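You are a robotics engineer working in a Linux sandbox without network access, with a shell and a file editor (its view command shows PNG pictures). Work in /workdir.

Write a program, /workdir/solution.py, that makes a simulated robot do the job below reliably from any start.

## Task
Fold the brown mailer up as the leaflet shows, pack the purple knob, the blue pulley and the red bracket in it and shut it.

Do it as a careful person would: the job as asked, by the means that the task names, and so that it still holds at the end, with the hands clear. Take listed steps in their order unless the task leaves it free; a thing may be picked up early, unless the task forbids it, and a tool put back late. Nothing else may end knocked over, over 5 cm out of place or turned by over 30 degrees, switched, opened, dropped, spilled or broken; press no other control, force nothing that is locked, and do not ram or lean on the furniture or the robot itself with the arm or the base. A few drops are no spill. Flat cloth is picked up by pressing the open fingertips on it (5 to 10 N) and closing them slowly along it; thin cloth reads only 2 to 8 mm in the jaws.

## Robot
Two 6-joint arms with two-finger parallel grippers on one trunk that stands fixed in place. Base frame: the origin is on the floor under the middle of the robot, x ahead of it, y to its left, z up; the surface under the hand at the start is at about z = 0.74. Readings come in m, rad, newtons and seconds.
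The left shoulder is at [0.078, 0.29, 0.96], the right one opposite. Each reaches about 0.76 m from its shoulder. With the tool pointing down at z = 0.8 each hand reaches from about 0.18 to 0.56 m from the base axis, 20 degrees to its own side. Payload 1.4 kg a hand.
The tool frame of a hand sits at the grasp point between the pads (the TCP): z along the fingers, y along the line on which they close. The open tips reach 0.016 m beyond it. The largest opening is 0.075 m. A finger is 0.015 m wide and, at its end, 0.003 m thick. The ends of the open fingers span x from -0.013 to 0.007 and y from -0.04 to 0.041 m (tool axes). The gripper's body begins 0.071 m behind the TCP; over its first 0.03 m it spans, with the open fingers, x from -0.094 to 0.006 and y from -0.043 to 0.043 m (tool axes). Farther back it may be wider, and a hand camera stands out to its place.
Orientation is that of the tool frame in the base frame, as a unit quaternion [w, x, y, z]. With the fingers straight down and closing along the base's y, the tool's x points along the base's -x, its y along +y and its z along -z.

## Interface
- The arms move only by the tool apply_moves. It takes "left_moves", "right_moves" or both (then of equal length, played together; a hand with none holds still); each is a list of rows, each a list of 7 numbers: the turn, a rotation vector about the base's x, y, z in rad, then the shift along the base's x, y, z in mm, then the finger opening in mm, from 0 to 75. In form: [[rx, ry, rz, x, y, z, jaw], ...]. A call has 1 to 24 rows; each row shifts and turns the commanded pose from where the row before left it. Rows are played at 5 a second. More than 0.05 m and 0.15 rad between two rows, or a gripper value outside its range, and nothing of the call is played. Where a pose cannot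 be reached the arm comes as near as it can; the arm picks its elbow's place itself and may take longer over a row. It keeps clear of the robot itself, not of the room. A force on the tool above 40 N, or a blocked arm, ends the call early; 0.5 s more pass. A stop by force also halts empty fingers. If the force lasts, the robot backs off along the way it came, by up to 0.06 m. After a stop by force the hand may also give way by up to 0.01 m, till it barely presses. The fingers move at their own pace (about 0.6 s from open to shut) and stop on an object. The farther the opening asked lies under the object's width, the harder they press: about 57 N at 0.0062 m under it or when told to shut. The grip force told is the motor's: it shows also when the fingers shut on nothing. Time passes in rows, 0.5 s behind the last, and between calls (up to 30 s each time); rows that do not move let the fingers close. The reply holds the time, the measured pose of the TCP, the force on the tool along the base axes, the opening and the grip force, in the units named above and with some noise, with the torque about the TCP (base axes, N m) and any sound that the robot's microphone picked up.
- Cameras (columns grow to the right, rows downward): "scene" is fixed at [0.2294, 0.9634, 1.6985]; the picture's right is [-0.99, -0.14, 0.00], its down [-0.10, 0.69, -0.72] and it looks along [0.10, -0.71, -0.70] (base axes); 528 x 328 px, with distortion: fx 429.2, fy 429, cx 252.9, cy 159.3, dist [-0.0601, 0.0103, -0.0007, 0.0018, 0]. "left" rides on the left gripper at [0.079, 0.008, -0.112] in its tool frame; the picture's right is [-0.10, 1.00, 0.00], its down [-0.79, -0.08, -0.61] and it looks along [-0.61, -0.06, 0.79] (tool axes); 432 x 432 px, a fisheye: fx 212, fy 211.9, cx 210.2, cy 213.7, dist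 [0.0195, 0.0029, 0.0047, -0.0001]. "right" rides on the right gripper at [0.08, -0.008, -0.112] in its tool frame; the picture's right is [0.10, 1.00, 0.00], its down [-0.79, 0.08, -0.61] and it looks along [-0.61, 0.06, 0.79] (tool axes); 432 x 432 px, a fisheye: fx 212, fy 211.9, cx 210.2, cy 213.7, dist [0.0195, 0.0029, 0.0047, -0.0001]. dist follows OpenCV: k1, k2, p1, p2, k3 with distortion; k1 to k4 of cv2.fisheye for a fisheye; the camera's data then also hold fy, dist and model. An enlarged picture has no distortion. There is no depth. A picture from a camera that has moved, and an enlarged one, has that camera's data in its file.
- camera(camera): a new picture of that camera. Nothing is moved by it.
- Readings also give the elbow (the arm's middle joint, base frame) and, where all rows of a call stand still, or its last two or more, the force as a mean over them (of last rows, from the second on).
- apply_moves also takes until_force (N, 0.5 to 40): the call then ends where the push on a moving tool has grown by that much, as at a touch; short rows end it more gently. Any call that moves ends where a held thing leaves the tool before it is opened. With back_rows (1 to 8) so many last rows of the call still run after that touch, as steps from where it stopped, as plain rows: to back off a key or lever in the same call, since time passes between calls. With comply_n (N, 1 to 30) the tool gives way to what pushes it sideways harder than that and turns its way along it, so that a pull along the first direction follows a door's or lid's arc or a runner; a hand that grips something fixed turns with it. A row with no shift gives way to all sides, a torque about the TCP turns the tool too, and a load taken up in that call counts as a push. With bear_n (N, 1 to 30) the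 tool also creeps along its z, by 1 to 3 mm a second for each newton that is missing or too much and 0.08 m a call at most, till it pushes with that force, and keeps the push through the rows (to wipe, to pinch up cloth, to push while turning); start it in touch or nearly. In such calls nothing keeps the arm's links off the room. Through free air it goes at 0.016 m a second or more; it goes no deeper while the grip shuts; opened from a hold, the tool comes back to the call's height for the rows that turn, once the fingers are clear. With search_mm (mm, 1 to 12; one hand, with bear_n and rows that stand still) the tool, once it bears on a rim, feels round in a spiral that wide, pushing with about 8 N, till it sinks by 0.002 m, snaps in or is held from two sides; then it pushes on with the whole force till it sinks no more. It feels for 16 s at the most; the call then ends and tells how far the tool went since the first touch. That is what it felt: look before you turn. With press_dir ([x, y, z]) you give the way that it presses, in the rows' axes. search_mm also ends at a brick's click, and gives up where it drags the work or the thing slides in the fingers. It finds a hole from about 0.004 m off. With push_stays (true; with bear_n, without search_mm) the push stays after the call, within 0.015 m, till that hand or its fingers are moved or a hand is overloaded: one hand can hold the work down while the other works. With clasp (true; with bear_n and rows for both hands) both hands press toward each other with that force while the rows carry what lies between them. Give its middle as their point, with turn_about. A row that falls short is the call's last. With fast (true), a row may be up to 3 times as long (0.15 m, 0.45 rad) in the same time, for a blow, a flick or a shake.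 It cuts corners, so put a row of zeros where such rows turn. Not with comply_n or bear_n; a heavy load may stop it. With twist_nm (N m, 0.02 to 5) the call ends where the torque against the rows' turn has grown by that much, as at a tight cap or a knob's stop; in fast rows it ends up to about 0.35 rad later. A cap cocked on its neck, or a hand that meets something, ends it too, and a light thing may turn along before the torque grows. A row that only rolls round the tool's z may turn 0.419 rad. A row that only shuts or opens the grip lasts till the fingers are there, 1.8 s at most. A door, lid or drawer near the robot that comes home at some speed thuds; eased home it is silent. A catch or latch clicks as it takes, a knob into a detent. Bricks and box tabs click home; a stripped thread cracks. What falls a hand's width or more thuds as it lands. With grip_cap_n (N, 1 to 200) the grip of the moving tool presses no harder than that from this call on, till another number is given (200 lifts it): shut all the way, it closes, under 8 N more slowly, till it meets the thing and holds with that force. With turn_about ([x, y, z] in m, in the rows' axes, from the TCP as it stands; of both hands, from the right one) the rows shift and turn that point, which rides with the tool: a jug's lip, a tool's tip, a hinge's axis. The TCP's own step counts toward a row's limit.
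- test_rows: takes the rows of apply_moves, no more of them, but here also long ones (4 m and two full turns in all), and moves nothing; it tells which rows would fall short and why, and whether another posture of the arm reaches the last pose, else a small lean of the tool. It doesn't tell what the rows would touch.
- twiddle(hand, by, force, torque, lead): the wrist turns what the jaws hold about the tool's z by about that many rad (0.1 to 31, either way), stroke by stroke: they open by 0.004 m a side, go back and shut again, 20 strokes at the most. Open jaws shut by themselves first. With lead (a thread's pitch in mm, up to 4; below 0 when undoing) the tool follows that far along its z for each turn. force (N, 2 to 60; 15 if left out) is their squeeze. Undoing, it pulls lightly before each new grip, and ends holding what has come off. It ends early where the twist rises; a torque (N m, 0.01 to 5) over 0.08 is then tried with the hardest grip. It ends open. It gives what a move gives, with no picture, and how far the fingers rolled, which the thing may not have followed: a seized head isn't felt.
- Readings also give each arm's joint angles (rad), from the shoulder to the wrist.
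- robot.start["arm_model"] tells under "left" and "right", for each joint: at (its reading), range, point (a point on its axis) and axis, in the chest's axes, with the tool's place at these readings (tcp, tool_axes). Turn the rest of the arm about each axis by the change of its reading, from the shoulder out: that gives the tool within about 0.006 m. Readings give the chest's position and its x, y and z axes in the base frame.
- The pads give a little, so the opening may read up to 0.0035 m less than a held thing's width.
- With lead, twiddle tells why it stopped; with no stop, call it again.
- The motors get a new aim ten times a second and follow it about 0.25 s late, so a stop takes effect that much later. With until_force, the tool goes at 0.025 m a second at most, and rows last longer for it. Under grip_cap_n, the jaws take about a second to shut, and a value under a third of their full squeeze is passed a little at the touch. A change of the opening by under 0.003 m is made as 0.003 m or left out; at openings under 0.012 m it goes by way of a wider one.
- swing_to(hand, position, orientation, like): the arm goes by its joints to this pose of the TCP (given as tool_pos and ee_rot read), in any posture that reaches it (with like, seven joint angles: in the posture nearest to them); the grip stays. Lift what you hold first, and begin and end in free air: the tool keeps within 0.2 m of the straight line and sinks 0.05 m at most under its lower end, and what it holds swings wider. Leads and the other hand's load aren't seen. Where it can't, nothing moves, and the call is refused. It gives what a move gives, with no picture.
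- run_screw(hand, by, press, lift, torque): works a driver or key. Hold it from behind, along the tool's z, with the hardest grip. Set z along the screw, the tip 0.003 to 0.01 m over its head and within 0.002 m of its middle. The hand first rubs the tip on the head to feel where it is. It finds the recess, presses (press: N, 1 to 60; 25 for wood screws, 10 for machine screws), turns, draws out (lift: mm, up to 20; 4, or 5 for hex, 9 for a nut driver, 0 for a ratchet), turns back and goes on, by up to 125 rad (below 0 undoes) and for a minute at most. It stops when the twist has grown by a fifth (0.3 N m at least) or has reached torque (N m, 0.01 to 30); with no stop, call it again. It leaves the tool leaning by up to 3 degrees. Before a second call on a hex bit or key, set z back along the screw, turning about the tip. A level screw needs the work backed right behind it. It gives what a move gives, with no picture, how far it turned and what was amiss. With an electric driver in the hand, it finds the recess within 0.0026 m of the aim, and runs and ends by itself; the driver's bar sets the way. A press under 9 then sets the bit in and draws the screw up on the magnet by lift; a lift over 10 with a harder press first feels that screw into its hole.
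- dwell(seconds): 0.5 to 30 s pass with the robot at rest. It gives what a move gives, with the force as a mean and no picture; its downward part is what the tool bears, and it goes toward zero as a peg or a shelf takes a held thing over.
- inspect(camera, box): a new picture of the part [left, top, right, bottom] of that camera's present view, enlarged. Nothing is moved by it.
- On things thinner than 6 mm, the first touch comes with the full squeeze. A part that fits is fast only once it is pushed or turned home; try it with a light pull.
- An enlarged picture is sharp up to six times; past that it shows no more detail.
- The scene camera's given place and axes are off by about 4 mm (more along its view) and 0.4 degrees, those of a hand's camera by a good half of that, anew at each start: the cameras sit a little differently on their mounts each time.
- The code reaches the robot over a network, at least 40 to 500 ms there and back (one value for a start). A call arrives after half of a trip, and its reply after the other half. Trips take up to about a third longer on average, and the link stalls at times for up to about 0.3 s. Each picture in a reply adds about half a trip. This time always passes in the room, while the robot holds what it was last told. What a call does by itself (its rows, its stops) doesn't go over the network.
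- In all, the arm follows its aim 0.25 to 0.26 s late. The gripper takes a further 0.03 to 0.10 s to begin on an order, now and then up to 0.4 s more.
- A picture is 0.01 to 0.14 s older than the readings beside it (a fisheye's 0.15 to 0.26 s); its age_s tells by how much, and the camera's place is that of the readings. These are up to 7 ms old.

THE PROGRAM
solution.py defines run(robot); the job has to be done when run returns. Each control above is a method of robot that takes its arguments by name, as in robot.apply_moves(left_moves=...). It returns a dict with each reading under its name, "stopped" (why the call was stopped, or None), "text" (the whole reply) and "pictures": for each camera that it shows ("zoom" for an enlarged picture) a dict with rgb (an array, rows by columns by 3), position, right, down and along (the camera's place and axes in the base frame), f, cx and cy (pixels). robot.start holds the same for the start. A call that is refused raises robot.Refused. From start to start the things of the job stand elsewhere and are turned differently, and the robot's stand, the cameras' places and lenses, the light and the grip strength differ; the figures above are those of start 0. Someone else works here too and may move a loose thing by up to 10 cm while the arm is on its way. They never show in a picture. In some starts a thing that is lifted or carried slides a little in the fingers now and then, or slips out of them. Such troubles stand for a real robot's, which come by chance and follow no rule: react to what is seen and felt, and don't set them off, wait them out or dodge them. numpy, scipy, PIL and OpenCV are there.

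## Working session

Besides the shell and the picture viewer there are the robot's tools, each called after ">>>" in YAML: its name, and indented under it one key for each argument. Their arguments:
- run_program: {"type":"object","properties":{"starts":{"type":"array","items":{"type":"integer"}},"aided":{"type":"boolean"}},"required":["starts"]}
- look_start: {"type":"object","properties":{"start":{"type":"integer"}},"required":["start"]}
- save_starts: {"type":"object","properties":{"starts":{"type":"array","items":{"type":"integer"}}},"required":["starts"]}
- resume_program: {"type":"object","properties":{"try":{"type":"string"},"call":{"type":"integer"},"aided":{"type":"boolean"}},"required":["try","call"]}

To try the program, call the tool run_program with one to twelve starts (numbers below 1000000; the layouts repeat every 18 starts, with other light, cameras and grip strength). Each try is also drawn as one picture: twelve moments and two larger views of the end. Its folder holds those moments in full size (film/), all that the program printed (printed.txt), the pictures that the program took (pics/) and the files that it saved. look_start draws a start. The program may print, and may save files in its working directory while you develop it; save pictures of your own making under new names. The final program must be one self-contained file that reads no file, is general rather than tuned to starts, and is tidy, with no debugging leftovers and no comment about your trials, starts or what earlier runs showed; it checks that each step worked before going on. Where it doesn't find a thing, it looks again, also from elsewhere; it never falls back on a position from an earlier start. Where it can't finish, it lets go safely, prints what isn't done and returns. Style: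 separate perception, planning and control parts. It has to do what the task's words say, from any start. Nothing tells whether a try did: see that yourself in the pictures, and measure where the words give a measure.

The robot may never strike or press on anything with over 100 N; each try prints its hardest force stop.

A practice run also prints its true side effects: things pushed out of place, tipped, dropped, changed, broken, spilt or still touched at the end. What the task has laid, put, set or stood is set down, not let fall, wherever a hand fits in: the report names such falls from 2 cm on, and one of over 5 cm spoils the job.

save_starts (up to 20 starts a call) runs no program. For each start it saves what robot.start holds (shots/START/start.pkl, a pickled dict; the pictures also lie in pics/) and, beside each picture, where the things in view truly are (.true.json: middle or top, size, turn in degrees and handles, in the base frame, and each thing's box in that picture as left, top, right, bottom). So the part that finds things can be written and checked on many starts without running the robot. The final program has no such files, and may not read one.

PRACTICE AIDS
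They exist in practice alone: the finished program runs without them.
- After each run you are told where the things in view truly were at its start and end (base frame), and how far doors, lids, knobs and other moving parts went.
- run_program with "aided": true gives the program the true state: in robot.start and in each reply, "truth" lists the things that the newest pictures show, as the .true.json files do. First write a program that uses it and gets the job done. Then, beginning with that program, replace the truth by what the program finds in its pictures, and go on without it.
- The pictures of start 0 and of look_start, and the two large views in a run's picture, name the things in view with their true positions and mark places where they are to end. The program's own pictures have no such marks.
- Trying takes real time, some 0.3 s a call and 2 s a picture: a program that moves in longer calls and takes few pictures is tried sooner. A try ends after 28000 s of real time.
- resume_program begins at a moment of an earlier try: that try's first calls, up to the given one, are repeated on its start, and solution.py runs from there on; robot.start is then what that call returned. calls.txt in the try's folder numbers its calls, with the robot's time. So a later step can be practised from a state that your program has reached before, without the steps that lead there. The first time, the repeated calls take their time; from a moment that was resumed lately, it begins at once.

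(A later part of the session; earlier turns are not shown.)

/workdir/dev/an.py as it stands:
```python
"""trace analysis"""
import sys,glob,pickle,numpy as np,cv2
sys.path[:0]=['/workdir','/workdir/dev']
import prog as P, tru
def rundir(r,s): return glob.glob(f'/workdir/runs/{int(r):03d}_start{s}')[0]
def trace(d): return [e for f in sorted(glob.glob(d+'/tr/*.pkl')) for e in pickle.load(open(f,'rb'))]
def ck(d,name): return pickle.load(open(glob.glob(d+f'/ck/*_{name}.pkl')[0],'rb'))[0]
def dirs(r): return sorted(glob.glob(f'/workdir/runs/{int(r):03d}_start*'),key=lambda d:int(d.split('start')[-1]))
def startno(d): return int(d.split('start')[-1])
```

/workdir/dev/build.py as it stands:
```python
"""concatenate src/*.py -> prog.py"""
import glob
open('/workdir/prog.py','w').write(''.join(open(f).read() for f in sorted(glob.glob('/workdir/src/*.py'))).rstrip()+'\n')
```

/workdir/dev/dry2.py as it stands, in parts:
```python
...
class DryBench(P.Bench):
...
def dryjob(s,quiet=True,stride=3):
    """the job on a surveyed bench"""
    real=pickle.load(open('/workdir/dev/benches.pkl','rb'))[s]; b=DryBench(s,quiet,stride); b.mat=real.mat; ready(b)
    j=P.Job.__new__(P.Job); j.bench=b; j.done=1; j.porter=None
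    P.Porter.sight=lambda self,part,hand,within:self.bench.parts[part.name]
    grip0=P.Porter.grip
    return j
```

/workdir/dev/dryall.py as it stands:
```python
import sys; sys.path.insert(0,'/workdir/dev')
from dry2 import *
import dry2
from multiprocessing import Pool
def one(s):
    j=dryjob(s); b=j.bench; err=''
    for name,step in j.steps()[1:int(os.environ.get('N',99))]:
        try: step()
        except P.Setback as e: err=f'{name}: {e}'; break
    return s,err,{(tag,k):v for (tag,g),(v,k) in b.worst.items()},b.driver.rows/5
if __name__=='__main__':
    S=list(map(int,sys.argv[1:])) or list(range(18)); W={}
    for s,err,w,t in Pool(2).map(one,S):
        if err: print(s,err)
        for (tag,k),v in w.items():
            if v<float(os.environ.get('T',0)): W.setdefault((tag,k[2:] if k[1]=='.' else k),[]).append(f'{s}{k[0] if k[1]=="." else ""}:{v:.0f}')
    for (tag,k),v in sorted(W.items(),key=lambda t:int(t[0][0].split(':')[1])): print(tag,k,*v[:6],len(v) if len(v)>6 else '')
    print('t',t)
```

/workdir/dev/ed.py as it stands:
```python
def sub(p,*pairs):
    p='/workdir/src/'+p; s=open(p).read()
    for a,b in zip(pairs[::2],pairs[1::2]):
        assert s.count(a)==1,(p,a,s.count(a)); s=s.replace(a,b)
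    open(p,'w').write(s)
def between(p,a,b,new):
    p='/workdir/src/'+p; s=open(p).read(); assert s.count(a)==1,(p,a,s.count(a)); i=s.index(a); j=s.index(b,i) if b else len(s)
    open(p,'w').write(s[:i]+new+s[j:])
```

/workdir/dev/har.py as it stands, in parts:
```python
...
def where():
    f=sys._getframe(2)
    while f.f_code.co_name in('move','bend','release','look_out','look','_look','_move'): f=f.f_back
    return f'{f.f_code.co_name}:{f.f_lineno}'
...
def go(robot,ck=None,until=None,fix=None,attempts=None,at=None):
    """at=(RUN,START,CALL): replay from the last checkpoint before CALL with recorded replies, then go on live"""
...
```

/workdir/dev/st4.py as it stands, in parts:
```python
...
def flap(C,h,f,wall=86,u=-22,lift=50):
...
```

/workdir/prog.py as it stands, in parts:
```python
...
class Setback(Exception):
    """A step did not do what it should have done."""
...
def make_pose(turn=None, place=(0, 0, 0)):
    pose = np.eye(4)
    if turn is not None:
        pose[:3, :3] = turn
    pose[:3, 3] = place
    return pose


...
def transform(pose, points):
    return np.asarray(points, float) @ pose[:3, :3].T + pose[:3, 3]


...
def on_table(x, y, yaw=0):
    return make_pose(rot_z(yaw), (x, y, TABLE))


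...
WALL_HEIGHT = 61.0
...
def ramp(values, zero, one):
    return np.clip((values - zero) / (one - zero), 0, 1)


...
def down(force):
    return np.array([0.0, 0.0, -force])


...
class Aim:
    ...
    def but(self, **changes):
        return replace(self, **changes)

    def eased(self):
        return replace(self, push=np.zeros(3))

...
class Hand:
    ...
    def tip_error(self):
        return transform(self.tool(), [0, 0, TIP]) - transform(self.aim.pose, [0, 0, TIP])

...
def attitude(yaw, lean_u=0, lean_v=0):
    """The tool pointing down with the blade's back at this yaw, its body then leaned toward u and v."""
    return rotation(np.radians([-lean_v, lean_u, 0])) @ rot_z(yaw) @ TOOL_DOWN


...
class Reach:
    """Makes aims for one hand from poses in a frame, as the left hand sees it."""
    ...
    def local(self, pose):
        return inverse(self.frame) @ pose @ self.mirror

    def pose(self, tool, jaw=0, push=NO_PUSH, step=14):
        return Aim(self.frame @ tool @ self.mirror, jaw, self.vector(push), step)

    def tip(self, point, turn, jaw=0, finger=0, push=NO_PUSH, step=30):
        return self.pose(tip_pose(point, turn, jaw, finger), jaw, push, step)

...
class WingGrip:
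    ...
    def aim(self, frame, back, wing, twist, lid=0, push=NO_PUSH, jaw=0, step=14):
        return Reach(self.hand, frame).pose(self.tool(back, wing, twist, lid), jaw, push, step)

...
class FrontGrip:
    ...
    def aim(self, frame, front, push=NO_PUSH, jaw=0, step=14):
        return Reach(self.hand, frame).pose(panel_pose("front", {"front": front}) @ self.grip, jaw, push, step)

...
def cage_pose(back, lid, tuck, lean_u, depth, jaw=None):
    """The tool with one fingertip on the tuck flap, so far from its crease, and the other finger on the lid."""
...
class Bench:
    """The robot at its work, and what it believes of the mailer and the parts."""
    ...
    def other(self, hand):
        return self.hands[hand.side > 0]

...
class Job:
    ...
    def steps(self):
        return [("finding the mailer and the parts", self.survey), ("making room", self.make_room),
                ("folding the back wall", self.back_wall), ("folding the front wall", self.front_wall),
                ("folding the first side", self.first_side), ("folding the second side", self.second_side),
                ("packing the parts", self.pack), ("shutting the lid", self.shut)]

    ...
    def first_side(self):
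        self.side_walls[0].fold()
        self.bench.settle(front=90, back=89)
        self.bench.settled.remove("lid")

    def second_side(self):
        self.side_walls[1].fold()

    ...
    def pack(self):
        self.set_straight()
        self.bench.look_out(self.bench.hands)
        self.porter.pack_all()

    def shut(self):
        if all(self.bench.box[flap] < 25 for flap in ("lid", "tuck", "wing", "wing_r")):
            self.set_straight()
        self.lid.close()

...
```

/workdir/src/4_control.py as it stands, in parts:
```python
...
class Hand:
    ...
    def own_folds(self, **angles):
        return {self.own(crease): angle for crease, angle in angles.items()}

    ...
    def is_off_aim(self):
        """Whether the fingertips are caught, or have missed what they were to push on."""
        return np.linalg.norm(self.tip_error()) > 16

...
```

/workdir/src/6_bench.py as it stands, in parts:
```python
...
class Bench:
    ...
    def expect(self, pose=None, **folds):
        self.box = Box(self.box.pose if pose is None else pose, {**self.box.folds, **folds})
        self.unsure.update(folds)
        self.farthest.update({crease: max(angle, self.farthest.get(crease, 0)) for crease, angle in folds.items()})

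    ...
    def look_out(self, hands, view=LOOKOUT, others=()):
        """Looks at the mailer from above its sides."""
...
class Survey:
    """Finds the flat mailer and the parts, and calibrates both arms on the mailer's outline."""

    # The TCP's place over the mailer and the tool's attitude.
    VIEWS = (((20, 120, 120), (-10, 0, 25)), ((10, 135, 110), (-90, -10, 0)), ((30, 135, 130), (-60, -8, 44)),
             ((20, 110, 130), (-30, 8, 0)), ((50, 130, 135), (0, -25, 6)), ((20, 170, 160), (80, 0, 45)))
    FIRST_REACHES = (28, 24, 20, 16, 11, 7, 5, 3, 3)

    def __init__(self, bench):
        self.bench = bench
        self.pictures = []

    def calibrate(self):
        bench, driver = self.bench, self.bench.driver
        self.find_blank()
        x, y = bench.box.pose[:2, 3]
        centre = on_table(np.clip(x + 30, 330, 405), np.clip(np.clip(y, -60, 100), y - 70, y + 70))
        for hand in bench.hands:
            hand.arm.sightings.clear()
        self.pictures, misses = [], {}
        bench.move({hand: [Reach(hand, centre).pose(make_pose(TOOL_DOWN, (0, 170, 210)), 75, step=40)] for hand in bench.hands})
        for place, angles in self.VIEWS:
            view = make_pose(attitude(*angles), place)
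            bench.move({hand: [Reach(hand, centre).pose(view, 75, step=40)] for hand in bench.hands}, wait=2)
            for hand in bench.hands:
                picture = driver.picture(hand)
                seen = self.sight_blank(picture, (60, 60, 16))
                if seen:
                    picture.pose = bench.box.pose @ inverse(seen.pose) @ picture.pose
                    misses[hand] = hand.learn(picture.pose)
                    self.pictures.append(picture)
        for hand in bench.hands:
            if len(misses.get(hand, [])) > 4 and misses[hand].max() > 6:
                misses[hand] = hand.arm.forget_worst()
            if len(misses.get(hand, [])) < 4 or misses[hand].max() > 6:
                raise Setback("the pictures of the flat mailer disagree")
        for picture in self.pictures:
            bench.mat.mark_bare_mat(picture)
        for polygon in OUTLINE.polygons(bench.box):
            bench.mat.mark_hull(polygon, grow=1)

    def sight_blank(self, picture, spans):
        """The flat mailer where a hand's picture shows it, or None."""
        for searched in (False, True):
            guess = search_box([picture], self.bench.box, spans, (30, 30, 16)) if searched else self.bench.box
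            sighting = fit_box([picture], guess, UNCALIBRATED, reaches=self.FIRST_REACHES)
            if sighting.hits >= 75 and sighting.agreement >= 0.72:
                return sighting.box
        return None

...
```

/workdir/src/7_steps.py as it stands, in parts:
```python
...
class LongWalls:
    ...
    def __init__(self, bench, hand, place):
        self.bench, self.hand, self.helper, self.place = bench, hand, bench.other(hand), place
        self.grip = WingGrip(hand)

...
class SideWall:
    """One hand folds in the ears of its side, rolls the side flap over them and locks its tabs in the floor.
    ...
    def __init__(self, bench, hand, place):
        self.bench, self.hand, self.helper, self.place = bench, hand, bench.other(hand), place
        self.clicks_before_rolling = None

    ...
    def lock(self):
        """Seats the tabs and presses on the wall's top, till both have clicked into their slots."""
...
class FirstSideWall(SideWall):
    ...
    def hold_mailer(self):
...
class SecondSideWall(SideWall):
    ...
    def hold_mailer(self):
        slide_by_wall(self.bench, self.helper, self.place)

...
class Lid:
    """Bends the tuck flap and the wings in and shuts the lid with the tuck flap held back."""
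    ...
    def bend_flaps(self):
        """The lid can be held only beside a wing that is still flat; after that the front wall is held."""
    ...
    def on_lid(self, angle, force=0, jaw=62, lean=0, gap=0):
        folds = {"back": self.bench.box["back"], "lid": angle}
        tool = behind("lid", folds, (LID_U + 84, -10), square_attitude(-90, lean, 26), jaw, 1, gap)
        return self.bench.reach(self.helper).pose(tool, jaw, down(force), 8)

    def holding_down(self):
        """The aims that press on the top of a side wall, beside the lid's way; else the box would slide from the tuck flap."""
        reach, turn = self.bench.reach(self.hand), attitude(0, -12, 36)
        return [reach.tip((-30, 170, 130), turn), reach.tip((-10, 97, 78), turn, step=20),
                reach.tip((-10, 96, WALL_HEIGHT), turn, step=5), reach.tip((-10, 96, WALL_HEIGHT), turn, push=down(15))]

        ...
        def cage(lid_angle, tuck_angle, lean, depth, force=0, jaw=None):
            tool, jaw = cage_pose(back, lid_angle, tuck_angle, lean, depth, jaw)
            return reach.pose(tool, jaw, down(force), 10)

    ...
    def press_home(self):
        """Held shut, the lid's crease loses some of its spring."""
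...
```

```bash
cd /workdir && cat > /tmp/q.py <<'EOF'
import sys,glob; sys.path.insert(0,'/workdir/dev')
import an,numpy as np; P=an.P
out=[]
for r in (73,76,81,83):
    for d in sorted(glob.glob(f'/workdir/runs/{r:03d}_*')):
        prev=''; es=[]
        for e in an.trace(d):
            if e['kind']=='move':
                if e['tag'].startswith('seat_tabs') and not prev.startswith('seat_tabs'):
                    h=e['hands'][e['moved'][0]]; es.append(np.linalg.norm(P.transform(h['tool'],[0,0,16])-P.transform(h['aim'],[0,0,16])))
                prev=e['tag']
        out.append(f"{d.split('/')[-1][:3]}:{d.split('start')[1]} "+','.join(f'{x:.0f}' for x in es))
print(' | '.join(out))
EOF
python3 /tmp/q.py; grep -n "^DOUBLE_WALL\|^ONE_CARD\|^PAD_MIDDLE\|^TIP\|^WALL_HEIGHT\|^BACK_U\|^WALL_V" src/*.py; sed -n '/^def square_attitude/,/^def /p;/^def attitude/,/^def /p' src/*.py
```

```text
073:139456 4,3 | 073:158851 3,3 | 073:248038 1,1 | 073:301257 2,3 | 073:448177 3,4 | 073:530601  | 073:557447 2,2 | 073:584798  | 073:671817 1,2 | 073:74798 4,1 | 073:768998  | 073:898035 3,5 | 076:237782 2,2 | 076:281749 2,3 | 076:334011 3,1 | 076:352130 1,2 | 076:357327 1,4 | 076:438927 2,1 | 076:461440 2,3,3,2 | 076:495030 2,1 | 076:518722 2,2 | 076:548295 3,1 | 076:64049 3,5 | 076:889613 2,2 | 081:177401 3,2 | 081:189854 3,2 | 081:22273 3,1 | 081:400620  | 081:455041 2,1 | 081:533036 2,4,2 | 081:536523 3,2 | 081:566752 1,2 | 081:598641 3,2 | 081:628812 2,2 | 081:660019 2,2 | 081:986244 3,2 | 083:200 2,4,2 | 083:201 1,1 | 083:203 2,2 | 083:205 2,2 | 083:206 24,3,0,2,0 | 083:207 6,4,50,3 | 083:210 2,1 | 083:213 4,4 | 083:215 2,4,1 | 083:400620 3,2 | 083:536523 3,3,2 | 083:986244 3,2
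src/2_models.py:6:BACK_U, LID_U, TUCK_U = 61.5, 119.0, 238.6
src/2_models.py:7:WALL_V, WING_V, INNER_V = 95.0, 87.0, 163.0
src/2_models.py:8:WALL_HEIGHT = 61.0
src/2_models.py:102:TIP = 16.0
src/5_planning.py:5:PAD_MIDDLE = np.array([-1.5, 0, TIP])
src/6_bench.py:7:ONE_CARD = (1.3, 4.0)
src/6_bench.py:8:DOUBLE_WALL = (6.5, 10.5)
def attitude(yaw, lean_u=0, lean_v=0):
    """The tool pointing down with the blade's back at this yaw, its body then leaned toward u and v."""
    return rotation(np.radians([-lean_v, lean_u, 0])) @ rot_z(yaw) @ TOOL_DOWN


def square_attitude(yaw, lean_u=0, lean_v=0):
def square_attitude(yaw, lean_u=0, lean_v=0):
    """Like attitude, but at a yaw of 90 the pads stay parallel to the creases that run along v."""
    return rot_y(lean_u) @ rot_x(-lean_v) @ rot_z(yaw) @ TOOL_DOWN


def tip_pose(point, turn, jaw=0, finger=0):
```

```bash
cd /workdir && python3 - <<'EOF'
import sys; sys.path.insert(0,'/workdir/dev')
from ed import *
between('7_steps.py',"    # The lid's angle, the tuck flap's angle and the tool's lean.","    def __init__(self, bench, hand):\n        self.bench, self.hand, self.helper = bench, hand, bench.other(hand)\n        self.bent",
'''    # The angles of the lid and of the tuck flap, the tool's lean, and its push towards the back wall and downwards.
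    CLOSING = ((5, 104, 0, 0.5, 7), (14, 107, 0, 1, 7), (24, 110, -2, 2, 6), (36, 116, -8, 3, 5), (48, 120, -16, 3.5, 4),
               (60, 121, -24, 4, 3), (69, 121, -30, 4, 2), (76, 112, -33, 2.5, 2))
    # A lid that has been down before gives way until the tuck flap stands square; then both rise over the front wall.
    TUCKING = ((70, 58, -15, 0.5, 2), (80, 70, -24, 2, 3), (80, 88, -30, 4, 2), (72, 97, -30, 5, 0), (64, 106, -27, 5.5, -1),
               (54, 119, -20, 5, 0))
    WINGS_IN = 30  # from this angle of the lid on, its wings are inside the side walls

''')
between('7_steps.py','    def holding_down(self):','    def press_home(self):','''    def cage(self, lid, tuck, lean, inward=0, downward=0, depth=30, jaw=None):
        tool, jaw = cage_pose(self.bench.box["back"], lid, tuck, lean, depth, jaw)
        return self.bench.reach(self.helper).pose(tool, jaw, (inward, 0, -downward), 10)

    def way_down(self):
        """The aims that lead the tuck flap in, bent no farther than it needs: its spring keeps the lid shut."""
        lid, tuck = self.bench.box["lid"], self.bench.box["tuck"]

        def resistance(angle):
            """A crease that has been bent before yields lightly as far as it was bent."""
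            return 1 if lid < 8 else ramp(angle, lid, 2.2 * lid)

        if lid < self.WINGS_IN:
            aims = [self.cage(lid, tuck, 0, depth=24, jaw=32), self.cage(lid + 2, 100, 0, 0, 7 * resistance(lid + 2), 25, 32)]
            reached = lid + 3
        else:
            aims = [self.cage(lid, tuck, -15)] + [self.cage(*row) for row in self.TUCKING]
            reached = self.TUCKING[-1][0]
        return aims + [self.cage(angle, held + 4 * self.closings, lean, inward, downward * resistance(angle))
                       for angle, held, lean, inward, downward in self.CLOSING if angle > reached]

    def hold_down(self):
        """Presses on the top of a side wall, beside the lid's way; else the box would slide away from the tuck flap."""
        bench, hand, reach, turn = self.bench, self.hand, self.bench.reach(self.hand), attitude(0, -12, 36)
        beside = reach.tip((-25, 150, 110), turn)
        for v in (95.5, 92):
            on_wall = reach.tip((-10, v, WALL_HEIGHT), turn, step=5)
            bench.move({hand: [beside, reach.beside(on_wall, (0, 1, 17), 20), on_wall, on_wall.but(push=down(8))]}, wait=1)
            if not hand.is_off_aim():
                bench.move({hand: [on_wall.but(push=down(15))]})
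                return [on_wall, reach.beside(on_wall, (0, 1, 17), 20), beside]
        raise Setback("the finger slips off the top of the side wall")

    def lower(self):
        bench, hand, reach = self.bench, self.helper, self.bench.reach(self.helper)
        aims, wings_out = self.way_down(), bench.box["lid"] < self.WINGS_IN
        above = reach.beside(aims[0], (0, 0, 25))
        letting_go = self.hold_down()
        bench.move({hand: [reach.beside(above, (-110, 60, -5)), reach.beside(above, (-60, 10, 10)), above]})
        self.closings += 1
        bench.move({hand: aims}, wait=1, lid=72, tuck=115)
        if wings_out and hand.tip_error()[2] > 12:
            bench.move({hand: [aim.eased() for aim in aims[::-1]] + [above]}, lid=20, tuck=85)
            self.bent -= {"wing", "wing_r"}
            raise Setback("a wing has met the top of its wall")
        bench.move({hand: [self.on_lid(76, 3, 50, -18), self.on_lid(77, 4)], self.hand: letting_go}, lid=77, tuck=100)

''')
EOF
python3 dev/build.py && cat > dev/sab.py <<'EOF'
"""one-off faults for trying the recovery paths"""
import os,sys,numpy as np
import prog as P
def miss_tuck():
    way0=P.Lid.way_down; C=P.Lid.CLOSING
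    def way(self):
        P.Lid.CLOSING=C if self.closings else tuple((a,min(t,92),l,0,d) for a,t,l,i,d in C)
        return way0(self)
    P.Lid.way_down=way
def weak_wing(which):
    in0=P.Lid.bend_in; bend0=P.Lid.bend; n=[0]
    def bend_in(self,hand,flap,bend,view,enough):
        weak=flap.startswith('wing') and hand is getattr(self,which) and not n[0]
        if weak:
            n[0]=1; dwell=self.bench.driver.dwell; self.bench.driver.dwell=lambda s:None
            P.Lid.bend=lambda s,h,aims,**o:bend0(s,h,aims[:-2] if len(aims)>10 else aims,**o)
            try: in0(self,hand,flap,bend,view,55)
            finally: P.Lid.bend=bend0; del self.bench.driver.dwell
        else: in0(self,hand,flap,bend,view,enough)
    P.Lid.bend_in=bend_in
def fail_roll(cls):
    roll0=P.SideWall.roll; n=[0]
    def roll(self):
        if isinstance(self,cls) and not n[0]:
            n[0]=1; self.hand.is_off_aim=lambda:True
            try: roll0(self)
            finally: del self.hand.is_off_aim
        else: roll0(self)
    P.SideWall.roll=roll
def split(caller,cuts):
    """plays the long move of that function in pieces, so that the truth is logged on the way; cuts(n aims, aims) -> indices"""
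    move0=P.Bench.move
    def move(b,aims,*a,**k):
        (h,L),*rest=aims.items()
        if sys._getframe(1).f_code.co_name==caller and not rest and len(L)>=4 and (k.get('lid')==72 or caller!='lower'):
            i=0
            for j in cuts(len(L),b):
                move0(b,{h:L[i:j]}); i=j
            return move0(b,{h:L[i:]},*a,**k)
        return move0(b,aims,*a,**k)
    P.Bench.move=move
def start(): return int(os.getcwd().split('start')[-1])
EOF
sed -i "s/in('move','bend','release','look_out','look','_look','_move')/in('move','bend','release','look_out','look','_look','_move')/" dev/har.py
cat > solution.py <<'EOF'
import sys; sys.path[:0]=['/workdir','/workdir/dev']
def run(robot):
    import har,sab,prog as P
    s=sab.start()
    if s in (200,201,215,202,209): sab.miss_tuck()
    if s==206: sab.fail_roll(P.FirstSideWall)
    if s==207: sab.fail_roll(P.SecondSideWall)
    if s in (200,215,209): sab.split('lower',lambda n,b:range(2,n) if b.box['lid']>30 else [])
    elif s not in (201,202,281749): sab.split('lower',lambda n,b:[n-2])
    if s in (206,207): sab.split('raise_curled_flap',lambda n,b:range(1,n))
    har.go(robot)
EOF
T=-1 python3 dev/dryall.py 2>&1 | cut -c1-170
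```

```text
pry_wing:1645 lean 15r:-4 
pry_wing:1656 lean 12r:-5 15r:-10 
pry_wing:1661 lean 12r:-6 15r:-13 
pry_wing:1664 lean 12r:-6 15r:-10 
pry_wing:1664 gear 15r:-14 
pick:2102 plat 16r:-5 
grip:2120 plat 15l:-12 16r:-5 
grip:2121 gear 2r:-9 13r:-4 
grip:2121 plat 15l:-9 
grip:2125 gear 2r:-9 
grip:2125 plat 15l:-6 
set_down:2134 gear 2r:-5 13r:-3 
set_down:2138 gear 2r:-9 13r:-1 
put_aside:2162 plat 3r:-3 15l:-8 
put_in:2184 gear 2r:-2 13r:-3 
t 673.6
```

```bash
cd /workdir && cat > /tmp/q.py <<'EOF'
import sys; sys.path.insert(0,'/workdir/dev')
from dry2 import *
for s in (2,15,9):
    j=dryjob(s,stride=None); b=j.bench
    for name,step in j.steps()[1:4]: step()
    sw=j.side_walls[0]; sw.hold_mailer(); sw.clicks_before_rolling=0; b.expect(**sw.hand.own_folds(outer=51,top=54,inner=25,front_ear=90,back_ear=90),back=86); b.look_out([sw.hand])
    b.stride=1; b.quiet=False; print('--',s,'re-roll'); sw.roll(); b.stride=None; b.quiet=True; sw.lock()
    j.first_side(); j.second_side(); j.pack(); j.lid.bend_flaps()
    b.expect(lid=55,tuck=52); b.stride=1; b.quiet=False; print('--',s,'retry')
    for a in j.lid.way_down(): print('   ',np.round(b.reach(j.lid.helper).local(a.pose)@[0,0,16,1])[:3],round(a.jaw),np.round(a.push,1))
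    j.lid.lower()
# calibration views of layout 15
b=DryBench(15,False,1); x,y=b.box.pose[:2,3]
c=P.on_table(np.clip(x+30,330,405),np.clip(np.clip(y,-60,100),y-70,y+70)); print(c[:2,3])
b.move({h:[P.Reach(h,c).pose(P.make_pose(P.TOOL_DOWN,(0,170,210)),75,step=40)] for h in b.hands})
for place,angles in P.Survey.VIEWS:
    view=P.make_pose(P.attitude(*angles),place)
    b.move({h:[P.Reach(h,c).pose(view,75,step=40)] for h in b.hands}); print(place,[np.round(np.degrees(h.joints)) for h in b.hands])
EOF
python3 /tmp/q.py 2>&1 | cut -c1-200
```

```text
-- 2 re-roll
raise_curled_flap:1906 n9 r.f-/inner_r:7@5
-- 2 retry
    [-48.  -9. 126.] 31 [0. 0. 0.]
    [-52.  -9.  90.] 44 [ 0.5  0.  -2. ]
    [-48.  -9.  66.] 51 [ 2.  0. -3.]
    [-42.  -9.  64.] 48 [ 4.  0. -2.]
    [-40.  -9.  79.] 42 [5. 0. 0.]
    [-34.  -9.  92.] 38 [5.5 0.  1. ]
    [-22.  -9. 107.] 34 [5. 0. 0.]
    [-26.  -9.  97.] 34 [ 4.   0.  -0.2]
    [-29.  -9.  82.] 35 [ 4.   0.  -0.4]
    [-34.  -9.  70.] 40 [ 2.5  0.  -0.6]
lower:2338 n25 l.f+/lid:4@11 l.f-/tuck:6@18
-- 15 re-roll
raise_curled_flap:1906 n9 r.f-/inner_r:7@5
-- 15 retry
    [-48.  -9. 126.] 31 [0. 0. 0.]
    [-52.  -9.  90.] 44 [ 0.5  0.  -2. ]
    [-48.  -9.  66.] 51 [ 2.  0. -3.]
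    [-42.  -9.  64.] 48 [ 4.  0. -2.]
    [-40.  -9.  79.] 42 [5. 0. 0.]
    [-34.  -9.  92.] 38 [5.5 0.  1. ]
    [-22.  -9. 107.] 34 [5. 0. 0.]
    [-26.  -9.  97.] 34 [ 4.   0.  -0.2]
    [-29.  -9.  82.] 35 [ 4.   0.  -0.4]
    [-34.  -9.  70.] 40 [ 2.5  0.  -0.6]
lower:2338 n25 l.f+/lid:4@11 l.f-/tuck:6@18
-- 9 re-roll
raise_curled_flap:1906 n9 l.f+/top:7@5
-- 9 retry
    [-48.  -9. 126.] 31 [0. 0. 0.]
    [-52.  -9.  90.] 44 [ 0.5  0.  -2. ]
    [-48.  -9.  66.] 51 [ 2.  0. -3.]
    [-42.  -9.  64.] 48 [ 4.  0. -2.]
    [-40.  -9.  79.] 42 [5. 0. 0.]
    [-34.  -9.  92.] 38 [5.5 0.  1. ]
    [-22.  -9. 107.] 34 [5. 0. 0.]
    [-26.  -9.  97.] 34 [ 4.   0.  -0.2]
    [-29.  -9.  82.] 35 [ 4.   0.  -0.4]
    [-34.  -9.  70.] 40 [ 2.5  0.  -0.6]
lower:2338 n25 r.f-/lid:4@11 r.f+/tuck:6@11
[330. 182.]
(20, 120, 120) [array([-11.,  22., 108.,  54.,  65., -22.]), array([42., 39., 83., 40., 71., 35.])]
(10, 135, 110) [array([  6.,   2., 135.,  33.,  91., -84.]), array([ 57.,  46.,  69.,  58.,  99., -33.])]
(30, 135, 130) [array([-20.,  19., 113.,  57.,  46., -83.]), array([ 41.,  24., 108.,   9.,  64., -10.])]
<module>:18 n10 r.lean:-0@9 hh.rail-:11@8
(20, 110, 130) [array([  5.,  24., 102.,  61.,  89., -25.]), array([48., 63., 33., 82., 84., 19.])]
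(50, 130, 135) [array([ -6.,   3., 127.,  25.,  82.,  -4.]), array([ 49.,  34.,  83.,  40., 105.,  46.])]
(20, 170, 160) [array([-34.,  35.,  97.,  77.,  54.,  36.]), array([ 28.,  21., 118.,  17.,  50., 113.])]
```

```bash
cd /workdir && sed -i 's/np.clip(np.clip(y, -60, 100), y - 70, y + 70)/np.clip(np.clip(y, -60, 100), y - 85, y + 85)/' src/6_bench.py && python3 dev/build.py && sed -i 's/y-70,y+70/y-85,y+85/; s/for s in (2,15,9)/for s in ()/' /tmp/q.py && python3 /tmp/q.py | cut -c1-160
```

```text
[330. 167.]
(20, 120, 120) [array([ -9.,  22., 109.,  53.,  65., -19.]), array([40., 37., 86., 39., 71., 33.])]
(10, 135, 110) [array([  9.,   2., 134.,  33.,  92., -81.]), array([ 56.,  43.,  75.,  56.,  98., -34.])]
(30, 135, 130) [array([-17.,  17., 115.,  54.,  45., -80.]), array([ 39.,  22., 111.,   9.,  63., -12.])]
<module>:18 n10 r.lean:-2@9 hh.rail-:6@9
(20, 110, 130) [array([  7.,  24., 101.,  62.,  89., -23.]), array([48., 63., 33., 83., 84., 12.])]
(50, 130, 135) [array([ -3.,   3., 127.,  24.,  83.,  -1.]), array([ 48.,  32.,  87.,  38., 104.,  45.])]
(20, 170, 160) [array([-32.,  33., 100.,  74.,  53.,  39.]), array([ 26.,  19., 121.,  16.,  50., 113.])]
```

```bash
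cd /workdir && cat > /tmp/q.py <<'EOF'
import sys; sys.path.insert(0,'/workdir/dev')
from dry2 import *
for cx,cy in ((330,100),(330,140),(330,167),(310,167),(295,167),(295,182),(405,52),(380,-34)):
    b=DryBench(15,False,1); c=P.on_table(cx,cy); print(cx,cy)
    b.move({h:[P.Reach(h,c).pose(P.make_pose(P.TOOL_DOWN,(0,170,210)),75,step=40)] for h in b.hands})
    for k,(place,angles) in enumerate(P.Survey.VIEWS):
        view=P.make_pose(P.attitude(*angles),place)
        b.move({h:[P.Reach(h,c).pose(view,75,step=40)] for h in b.hands})
        if k in(1,3): print('  ',k,[(np.round(np.degrees(h.joints)),np.round(h.tip_error())) for h in b.hands])
EOF
python3 /tmp/q.py | cut -c1-200
```

```text
330 100
   1 [(array([ 23.,   6., 130.,  34.,  94., -67.]), array([-0., -0., -0.])), (array([ 51.,  31.,  95.,  47.,  98., -40.]), array([-0.,  0., -0.]))]
<module>:8 n10 hh.rail-:-3@9
   3 [(array([ 18.,  27.,  97.,  63.,  88., -12.]), array([ 0., -0.,  0.])), (array([42., 51., 57., 77., 85., 11.]), array([0., 0., 0.]))]
<module>:8 n8 hh.rail-:12@0
330 140
   1 [(array([ 15.,   3., 133.,  33.,  93., -75.]), array([-0., -0., -0.])), (array([ 54.,  38.,  84.,  52.,  98., -36.]), array([-0.,  0., -0.]))]
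<module>:8 n10 hh.rail-:-1@9
   3 [(array([ 12.,  25., 100.,  62.,  88., -19.]), array([ 0., -0.,  0.])), (array([45., 59., 42., 83., 84., 15.]), array([-0., -0., -0.]))]
<module>:8 n8 hh.rail-:12@0
330 167
   1 [(array([  9.,   2., 134.,  33.,  92., -81.]), array([-0., -0., -0.])), (array([ 56.,  43.,  75.,  56.,  98., -34.]), array([-0.,  0., -0.]))]
<module>:8 n10 r.lean:-2@9 hh.rail-:6@9
   3 [(array([  7.,  24., 101.,  62.,  89., -23.]), array([ 0., -0.,  0.])), (array([48., 63., 33., 83., 84., 12.]), array([ 4.,  5., -2.]))]
310 167
   1 [(array([ 10.,  -2., 138.,  33.,  92., -80.]), array([-0., -0., -0.])), (array([ 58.,  40.,  79.,  54.,  99., -32.]), array([-0.,  0., -0.]))]
<module>:8 n10 hh.rail-:1@9
   3 [(array([  8.,  21., 107.,  60.,  89., -22.]), array([ 0., -0., -0.])), (array([49., 60., 40., 83., 84., 19.]), array([-0., -0., -0.]))]
<module>:8 n8 hh.rail-:12@0
295 167
   1 [(array([ 11.,  -6., 142.,  33.,  92., -79.]), array([-0., -0., -0.])), (array([ 60.,  39.,  82.,  53.,  99., -30.]), array([-0.,  0., -0.]))]
<module>:8 n10 hh.rail-:-3@9
   3 [(array([  8.,  18., 111.,  59.,  89., -22.]), array([ 0., -0., -0.])), (array([50., 59., 42., 83., 84., 20.]), array([-0., -0., -0.]))]
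<module>:8 n8 hh.rail-:12@0
295 182
   1 [(array([  7.,  -6., 142.,  33.,  91., -83.]), array([-0., -0., -0.])), (array([ 61.,  42.,  77.,  56.,  99., -29.]), array([-0.,  0., -0.]))]
<module>:8 n10 hh.rail-:2@9
   3 [(array([  5.,  17., 111.,  59.,  89., -25.]), array([ 0., -0., -0.])), (array([51., 60., 39., 83., 84., 21.]), array([-0., -0., -0.]))]
<module>:8 n8 hh.rail-:12@0
405 52
   1 [(array([ 26.,  23., 107.,  40.,  94., -65.]), array([-0., -0., -0.])), (array([ 39.,  35.,  89.,  47.,  96., -52.]), array([-0.,  0., -0.]))]
<module>:8 n10 hh.rail-:2@9
   3 [(array([ 21.,  47.,  64.,  76.,  87., -10.]), array([ 0., -0.,  0.])), (array([32., 59., 42., 83., 86.,  2.]), array([-0., -0., -0.]))]
<module>:8 n8 hh.rail-:12@0
380 -34
   1 [(array([ 39.,  28.,  99.,  44.,  96., -52.]), array([-0., -0., -0.])), (array([ 30.,  21., 111.,  39.,  95., -60.]), array([-0.,  0., -0.]))]
<module>:8 n10 hh.rail-:-3@9
   3 [(array([32., 51., 56., 78., 86.,  1.]), array([ 0., -0.,  0.])), (array([24., 43., 72., 72., 87., -6.]), array([0., 0., 0.]))]
<module>:8 n8 hh.rail-:12@0
```

```bash
cd /workdir && python3 - <<'EOF'
import sys; sys.path.insert(0,'/workdir/dev')
from ed import *
sub('6_bench.py','''        x, y = bench.box.pose[:2, 3]
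        centre = on_table(np.clip(x + 30, 330, 405), np.clip(np.clip(y, -60, 100), y - 85, y + 85))
''','''        centre = self.centre_of_views()
''','''    def sight_blank(self, picture, spans):''','''    def centre_of_views(self):
        """Where both arms will work, as far as the mailer is still seen well from there."""
        middle = self.bench.box.pose[:2, 3] + (30, 0)
        offset = np.clip(middle, (330, -60), (405, 100)) - middle
        return on_table(*middle + offset / max(1, np.linalg.norm(offset) / 90))

    def sight_blank(self, picture, spans):''','((20, 110, 130), (-30, 8, 0))','((20, 120, 130), (-30, 8, 0))')
EOF
python3 dev/build.py && python3 - <<'EOF'
import sys; sys.path.insert(0,'/workdir/dev')
from dry2 import *
for s in (15,10,3,5):
    b=DryBench(s,False,1); c=P.Survey(b).centre_of_views(); print(s,c[:2,3])
    b.move({h:[P.Reach(h,c).pose(P.make_pose(P.TOOL_DOWN,(0,170,210)),75,step=40)] for h in b.hands})
    for k,(place,angles) in enumerate(P.Survey.VIEWS):
        b.move({h:[P.Reach(h,c).pose(P.make_pose(P.attitude(*angles),place),75,step=40)] for h in b.hands})
EOF
```

```text
15 [309.1 166.2]
10 [330. 100.]
3 [405.  52.]
5 [330. -60.]
```

>>> run_program:
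  starts: [536523,213,438927,200,201,215,202,209,206,207,281749,495030]
  aided: true

```text
start 536523: the program ran to its end; ended at 1226 s after 779 calls; force stops 2, the hardest at 40 N; side effects: none; picture: runs/084_start536523/film.png
truly, at the start (base frame, m): brown mailer middle [0.252, 0.252, 0.741], turned -72.0 degrees; purple knob middle [0.203, 0.532, 0.75], turned 65.0 degrees; brown mailer inside top [0.256, 0.253, 0.743], turned -72.0 degrees; blue pulley middle [0.42, 0.09, 0.75], turned 65.0 degrees; red bracket middle [0.35, -0.079, 0.75], turned 15.0 degrees; brown mailer left back ear middle [0.3, 0.396, 0.741], turned to 0.0 degrees (shut 90.0, open 0.0); brown mailer left lid wing middle [0.391, 0.41, 0.741], turned to 0.0 degrees (shut 90.0, open 0.0); brown mailer right inner wall middle [0.31, 0.069, 0.741], turned to 0.0 degrees (shut 90.0, open 0.0); mailer leaflet middle [0.479, 0.54, 0.873], turned -28.0 degrees; brown mailer right wall top middle [0.301, 0.1, 0.741], turned to 0.0 degrees (shut 90.0, open 0.0); brown mailer back wall middle [0.338, 0.279, 0.741], turned to -0.0 degrees (shut 90.0, open 0.0); brown mailer lid middle [0.423, 0.306, 0.741], turned to -0.0 degrees (shut 90.0, open 0.0); brown mailer right front ear middle [0.204, 0.108, 0.741], turned to -0.0 degrees (shut 90.0, open 0.0); brown mailer right outer wall middle [0.291, 0.13, 0.741], turned to 0.0 degrees (shut 90.0, open 0.0); brown mailer left outer wall middle [0.213, 0.373, 0.741], turned to 0.0 degrees (shut 90.0, open 0.0); brown mailer left wall top middle [0.203, 0.404, 0.741], turned to 0.0 degrees (shut 90.0, open 0.0)
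truly, at the end (base frame, m): brown mailer middle [0.316, 0.22, 0.741], turned -75.0 degrees; purple knob middle [0.349, 0.212, 0.753], turned 93.0 degrees; brown mailer inside top [0.32, 0.221, 0.743], turned -75.0 degrees; blue pulley middle [0.319, 0.159, 0.753], turned 70.0 degrees; red bracket middle [0.288, 0.245, 0.753], turned 108.0 degrees; brown mailer left lid wing middle [0.309, 0.306, 0.846], turned to 95.6 degrees (shut 90.0, open 0.0); brown mailer tuck flap middle [0.303, 0.216, 0.897], turned to 88.1 degrees (shut 90.0, open 0.0); brown mailer right lid wing middle [0.354, 0.14, 0.846], turned to 89.7 degrees (shut 90.0, open 0.0); brown mailer lid middle [0.35, 0.229, 0.854], turned to 25.2 degrees (shut 90.0, open 0.0); brown mailer left wall top middle [0.291, 0.312, 0.8], turned to 80.6 degrees (shut 90.0, open 0.0); brown mailer right wall top middle [0.341, 0.128, 0.8], turned to 81.4 degrees (shut 90.0, open 0.0); brown mailer left inner wall middle [0.292, 0.308, 0.772], turned to 98.6 degrees (shut 90.0, open 0.0); brown mailer left outer wall middle [0.29, 0.315, 0.771], turned to 89.6 degrees (shut 90.0, open 0.0); brown mailer right outer wall middle [0.342, 0.125, 0.771], turned to 89.6 degrees (shut 90.0, open 0.0); brown mailer right inner wall middle [0.34, 0.132, 0.772], turned to 97.8 degrees (shut 90.0, open 0.0); brown mailer right front ear middle [0.308, 0.119, 0.769], turned to 89.5 degrees (shut 90.0, open 0.0)
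truly, parts that move: brown mailer left back ear turns from 90 (shut) to 0 (open) degrees: 0 at the start, -37.9 to 170 on the way, 89.6 at the end; brown mailer left lid wing turns from 90 (shut) to 0 (open) degrees: 0 at the start, 0 to 160.3 on the way, 95.6 at the end; brown mailer right inner wall turns from 90 (shut) to 0 (open) degrees: 0 at the start, 0 to 111.4 on the way, 97.8 at the end; brown mailer right wall top turns from 90 (shut) to 0 (open) degrees: 0 at the start, 0 to 98.1 on the way, 81.4 at the end; brown mailer back wall turns from 90 (shut) to 0 (open) degrees: -0 at the start, -0 to 150.4 on the way, 90.3 at the end; brown mailer lid turns from 90 (shut) to 0 (open) degrees: -0 at the start, -5.3 to 50.6 on the way, 25.2 at the end; brown mailer right front ear turns from 90 (shut) to 0 (open) degrees: -0 at the start, -0 to 160.4 on the way, 89.5 at the end; brown mailer right outer wall turns from 90 (shut) to 0 (open) degrees: 0 at the start, 0 to 90.4 on the way, 89.6 at the end
While folding the back wall: the right hand missed the wing: it closed to 0.0 mm
While folding the back wall: stopped in row 3 (left hand): the force on the tool passed its limit at 40 N (the readings are from after the stop); the commanded pose is now the measured one
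While folding the front wall: the mailer is not to be made out
While folding the front wall: the mailer is not to be made out
While shutting the lid: a wing has met the top of its wall
While shutting the lid: a wing has met the top of its wall
While shutting the lid: the mailer is not to be made out
While shutting the lid: stopped in row 6 (right hand): the force on the tool passed its limit at 40 N (the readings are from after the stop); the commanded pose is now the measured one
Not done: shutting the lid
t 1225.9 calls 779 cpu 85

start 213: the program ran to its end; ended at 1106 s after 671 calls; force stops 1, the hardest at 40 N; side effects: none; picture: runs/084_start213/film.png
truly, at the start (base frame, m): brown mailer middle [0.252, 0.252, 0.741], turned -72.0 degrees; purple knob middle [0.203, 0.532, 0.75], turned 65.0 degrees; brown mailer inside top [0.256, 0.253, 0.743], turned -72.0 degrees; blue pulley middle [0.42, 0.09, 0.75], turned 65.0 degrees; red bracket middle [0.35, -0.079, 0.75], turned 15.0 degrees; brown mailer right inner wall middle [0.31, 0.069, 0.741], turned to 0.0 degrees (shut 90.0, open 0.0); brown mailer right wall top middle [0.301, 0.1, 0.741], turned to 0.0 degrees (shut 90.0, open 0.0); brown mailer right front ear middle [0.204, 0.108, 0.741], turned to -0.0 degrees (shut 90.0, open 0.0); brown mailer right outer wall middle [0.291, 0.13, 0.741], turned to 0.0 degrees (shut 90.0, open 0.0); mailer leaflet middle [0.479, 0.54, 0.873], turned -28.0 degrees; brown mailer left back ear middle [0.3, 0.396, 0.741], turned to 0.0 degrees (shut 90.0, open 0.0); brown mailer right back ear middle [0.374, 0.163, 0.741], turned to 0.0 degrees (shut 90.0, open 0.0); brown mailer left lid wing middle [0.391, 0.41, 0.741], turned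 to 0.0 degrees (shut 90.0, open 0.0); brown mailer left wall top middle [0.203, 0.404, 0.741], turned to 0.0 degrees (shut 90.0, open 0.0); brown mailer left inner wall middle [0.194, 0.435, 0.741], turned to 0.0 degrees (shut 90.0, open 0.0); brown mailer left outer wall middle [0.213, 0.373, 0.741], turned to 0.0 degrees (shut 90.0, open 0.0)
truly, at the end (base frame, m): brown mailer middle [0.38, -0.141, 0.744], turned -123.0 degrees; purple knob middle [0.344, -0.124, 0.755], turned 75.0 degrees; brown mailer inside top [0.383, -0.143, 0.746], turned -123.0 degrees; blue pulley middle [0.309, -0.177, 0.749], turned 7.0 degrees; red bracket middle [0.371, -0.083, 0.759], turned 60.0 degrees; brown mailer tuck flap middle [0.354, -0.139, 0.897], turned to 83.1 degrees (shut 90.0, open 0.0); brown mailer right lid wing middle [0.337, -0.227, 0.838], turned to 90.2 degrees (shut 90.0, open 0.0); brown mailer lid middle [0.4, -0.165, 0.855], turned to 28.6 degrees (shut 90.0, open 0.0); brown mailer right wall top middle [0.324, -0.224, 0.795], turned to 82.0 degrees (shut 90.0, open 0.0); brown mailer left lid wing middle [0.43, -0.084, 0.853], turned to 97.1 degrees (shut 90.0, open 0.0); brown mailer right inner wall middle [0.328, -0.219, 0.767], turned to 97.3 degrees (shut 90.0, open 0.0); brown mailer right outer wall middle [0.324, -0.225, 0.765], turned to 89.6 degrees (shut 90.0, open 0.0); brown mailer left wall top middle [0.428, -0.065, 0.811], turned to 80.6 degrees (shut 90.0, open 0.0); brown mailer front wall middle [0.326, -0.109, 0.772], turned to 90.0 degrees (shut 90.0, open 0.0); brown mailer back wall middle [0.429, -0.176, 0.775], turned to 90.1 degrees (shut 90.0, open 0.0); brown mailer left outer wall middle [0.431, -0.06, 0.782], turned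 to 89.6 degrees (shut 90.0, open 0.0)
truly, parts that move: brown mailer right inner wall turns from 90 (shut) to 0 (open) degrees: 0 at the start, 0 to 111.8 on the way, 97.3 at the end; brown mailer right wall top turns from 90 (shut) to 0 (open) degrees: 0 at the start, 0 to 98.3 on the way, 82 at the end; brown mailer right front ear turns from 90 (shut) to 0 (open) degrees: -0 at the start, -0 to 161.1 on the way, 89.5 at the end; brown mailer right outer wall turns from 90 (shut) to 0 (open) degrees: 0 at the start, 0 to 90.4 on the way, 89.6 at the end; brown mailer left back ear turns from 90 (shut) to 0 (open) degrees: 0 at the start, -45.5 to 171.4 on the way, 89.6 at the end; brown mailer right back ear turns from 90 (shut) to 0 (open) degrees: 0 at the start, -45.5 to 155.6 on the way, 89.5 at the end; brown mailer left lid wing turns from 90 (shut) to 0 (open) degrees: 0 at the start, 0 to 163.4 on the way, 97.1 at the end; brown mailer left wall top turns from 90 (shut) to 0 (open) degrees: 0 at the start, 0 to 98.9 on the way, 80.6 at the end
While folding the front wall: the mailer is not to be made out
While packing the parts: stopped in row 8 (left hand): the force on the tool passed its limit at 40 N (the readings are from after the stop); the commanded pose is now the measured one
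While packing the parts: the blue pulley is not in sight
While shutting the lid: a wing has met the top of its wall
While shutting the lid: the mailer is not to be made out
While recovering: the mailer is not to be made out
While shutting the lid: the mailer is not to be made out
While shutting the lid: the left hand missed the front wall: it closed to 0.0 mm
Not done: shutting the lid
t 1105.1 calls 671 cpu 87

start 438927: the program ran to its end; ended at 959 s after 584 calls; force stops 0; side effects: mailer on the floor; order knob on the floor; order pulley on the floor; order bracket on the floor; picture: runs/084_start438927/film.png
truly, at the start (base frame, m): brown mailer middle [0.252, 0.252, 0.741], turned -72.0 degrees; purple knob middle [0.203, 0.532, 0.75], turned 65.0 degrees; brown mailer inside top [0.256, 0.253, 0.743], turned -72.0 degrees; blue pulley middle [0.42, 0.09, 0.75], turned 65.0 degrees; red bracket middle [0.35, -0.079, 0.75], turned 15.0 degrees; brown mailer left outer wall middle [0.213, 0.373, 0.741], turned to 0.0 degrees (shut 90.0, open 0.0); brown mailer right inner wall middle [0.31, 0.069, 0.741], turned to 0.0 degrees (shut 90.0, open 0.0); brown mailer left wall top middle [0.203, 0.404, 0.741], turned to 0.0 degrees (shut 90.0, open 0.0); brown mailer left back ear middle [0.3, 0.396, 0.741], turned to 0.0 degrees (shut 90.0, open 0.0); brown mailer right wall top middle [0.301, 0.1, 0.741], turned to 0.0 degrees (shut 90.0, open 0.0); brown mailer back wall middle [0.338, 0.279, 0.741], turned to -0.0 degrees (shut 90.0, open 0.0); brown mailer left inner wall middle [0.194, 0.435, 0.741], turned to 0.0 degrees (shut 90.0, open 0.0); brown mailer right front ear middle [0.204, 0.108, 0.741], turned to -0.0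 degrees (shut 90.0, open 0.0); brown mailer right outer wall middle [0.291, 0.13, 0.741], turned to 0.0 degrees (shut 90.0, open 0.0); brown mailer front wall middle [0.166, 0.224, 0.741], turned to 0.0 degrees (shut 90.0, open 0.0); brown mailer left lid wing middle [0.391, 0.41, 0.741], turned to 0.0 degrees (shut 90.0, open 0.0)
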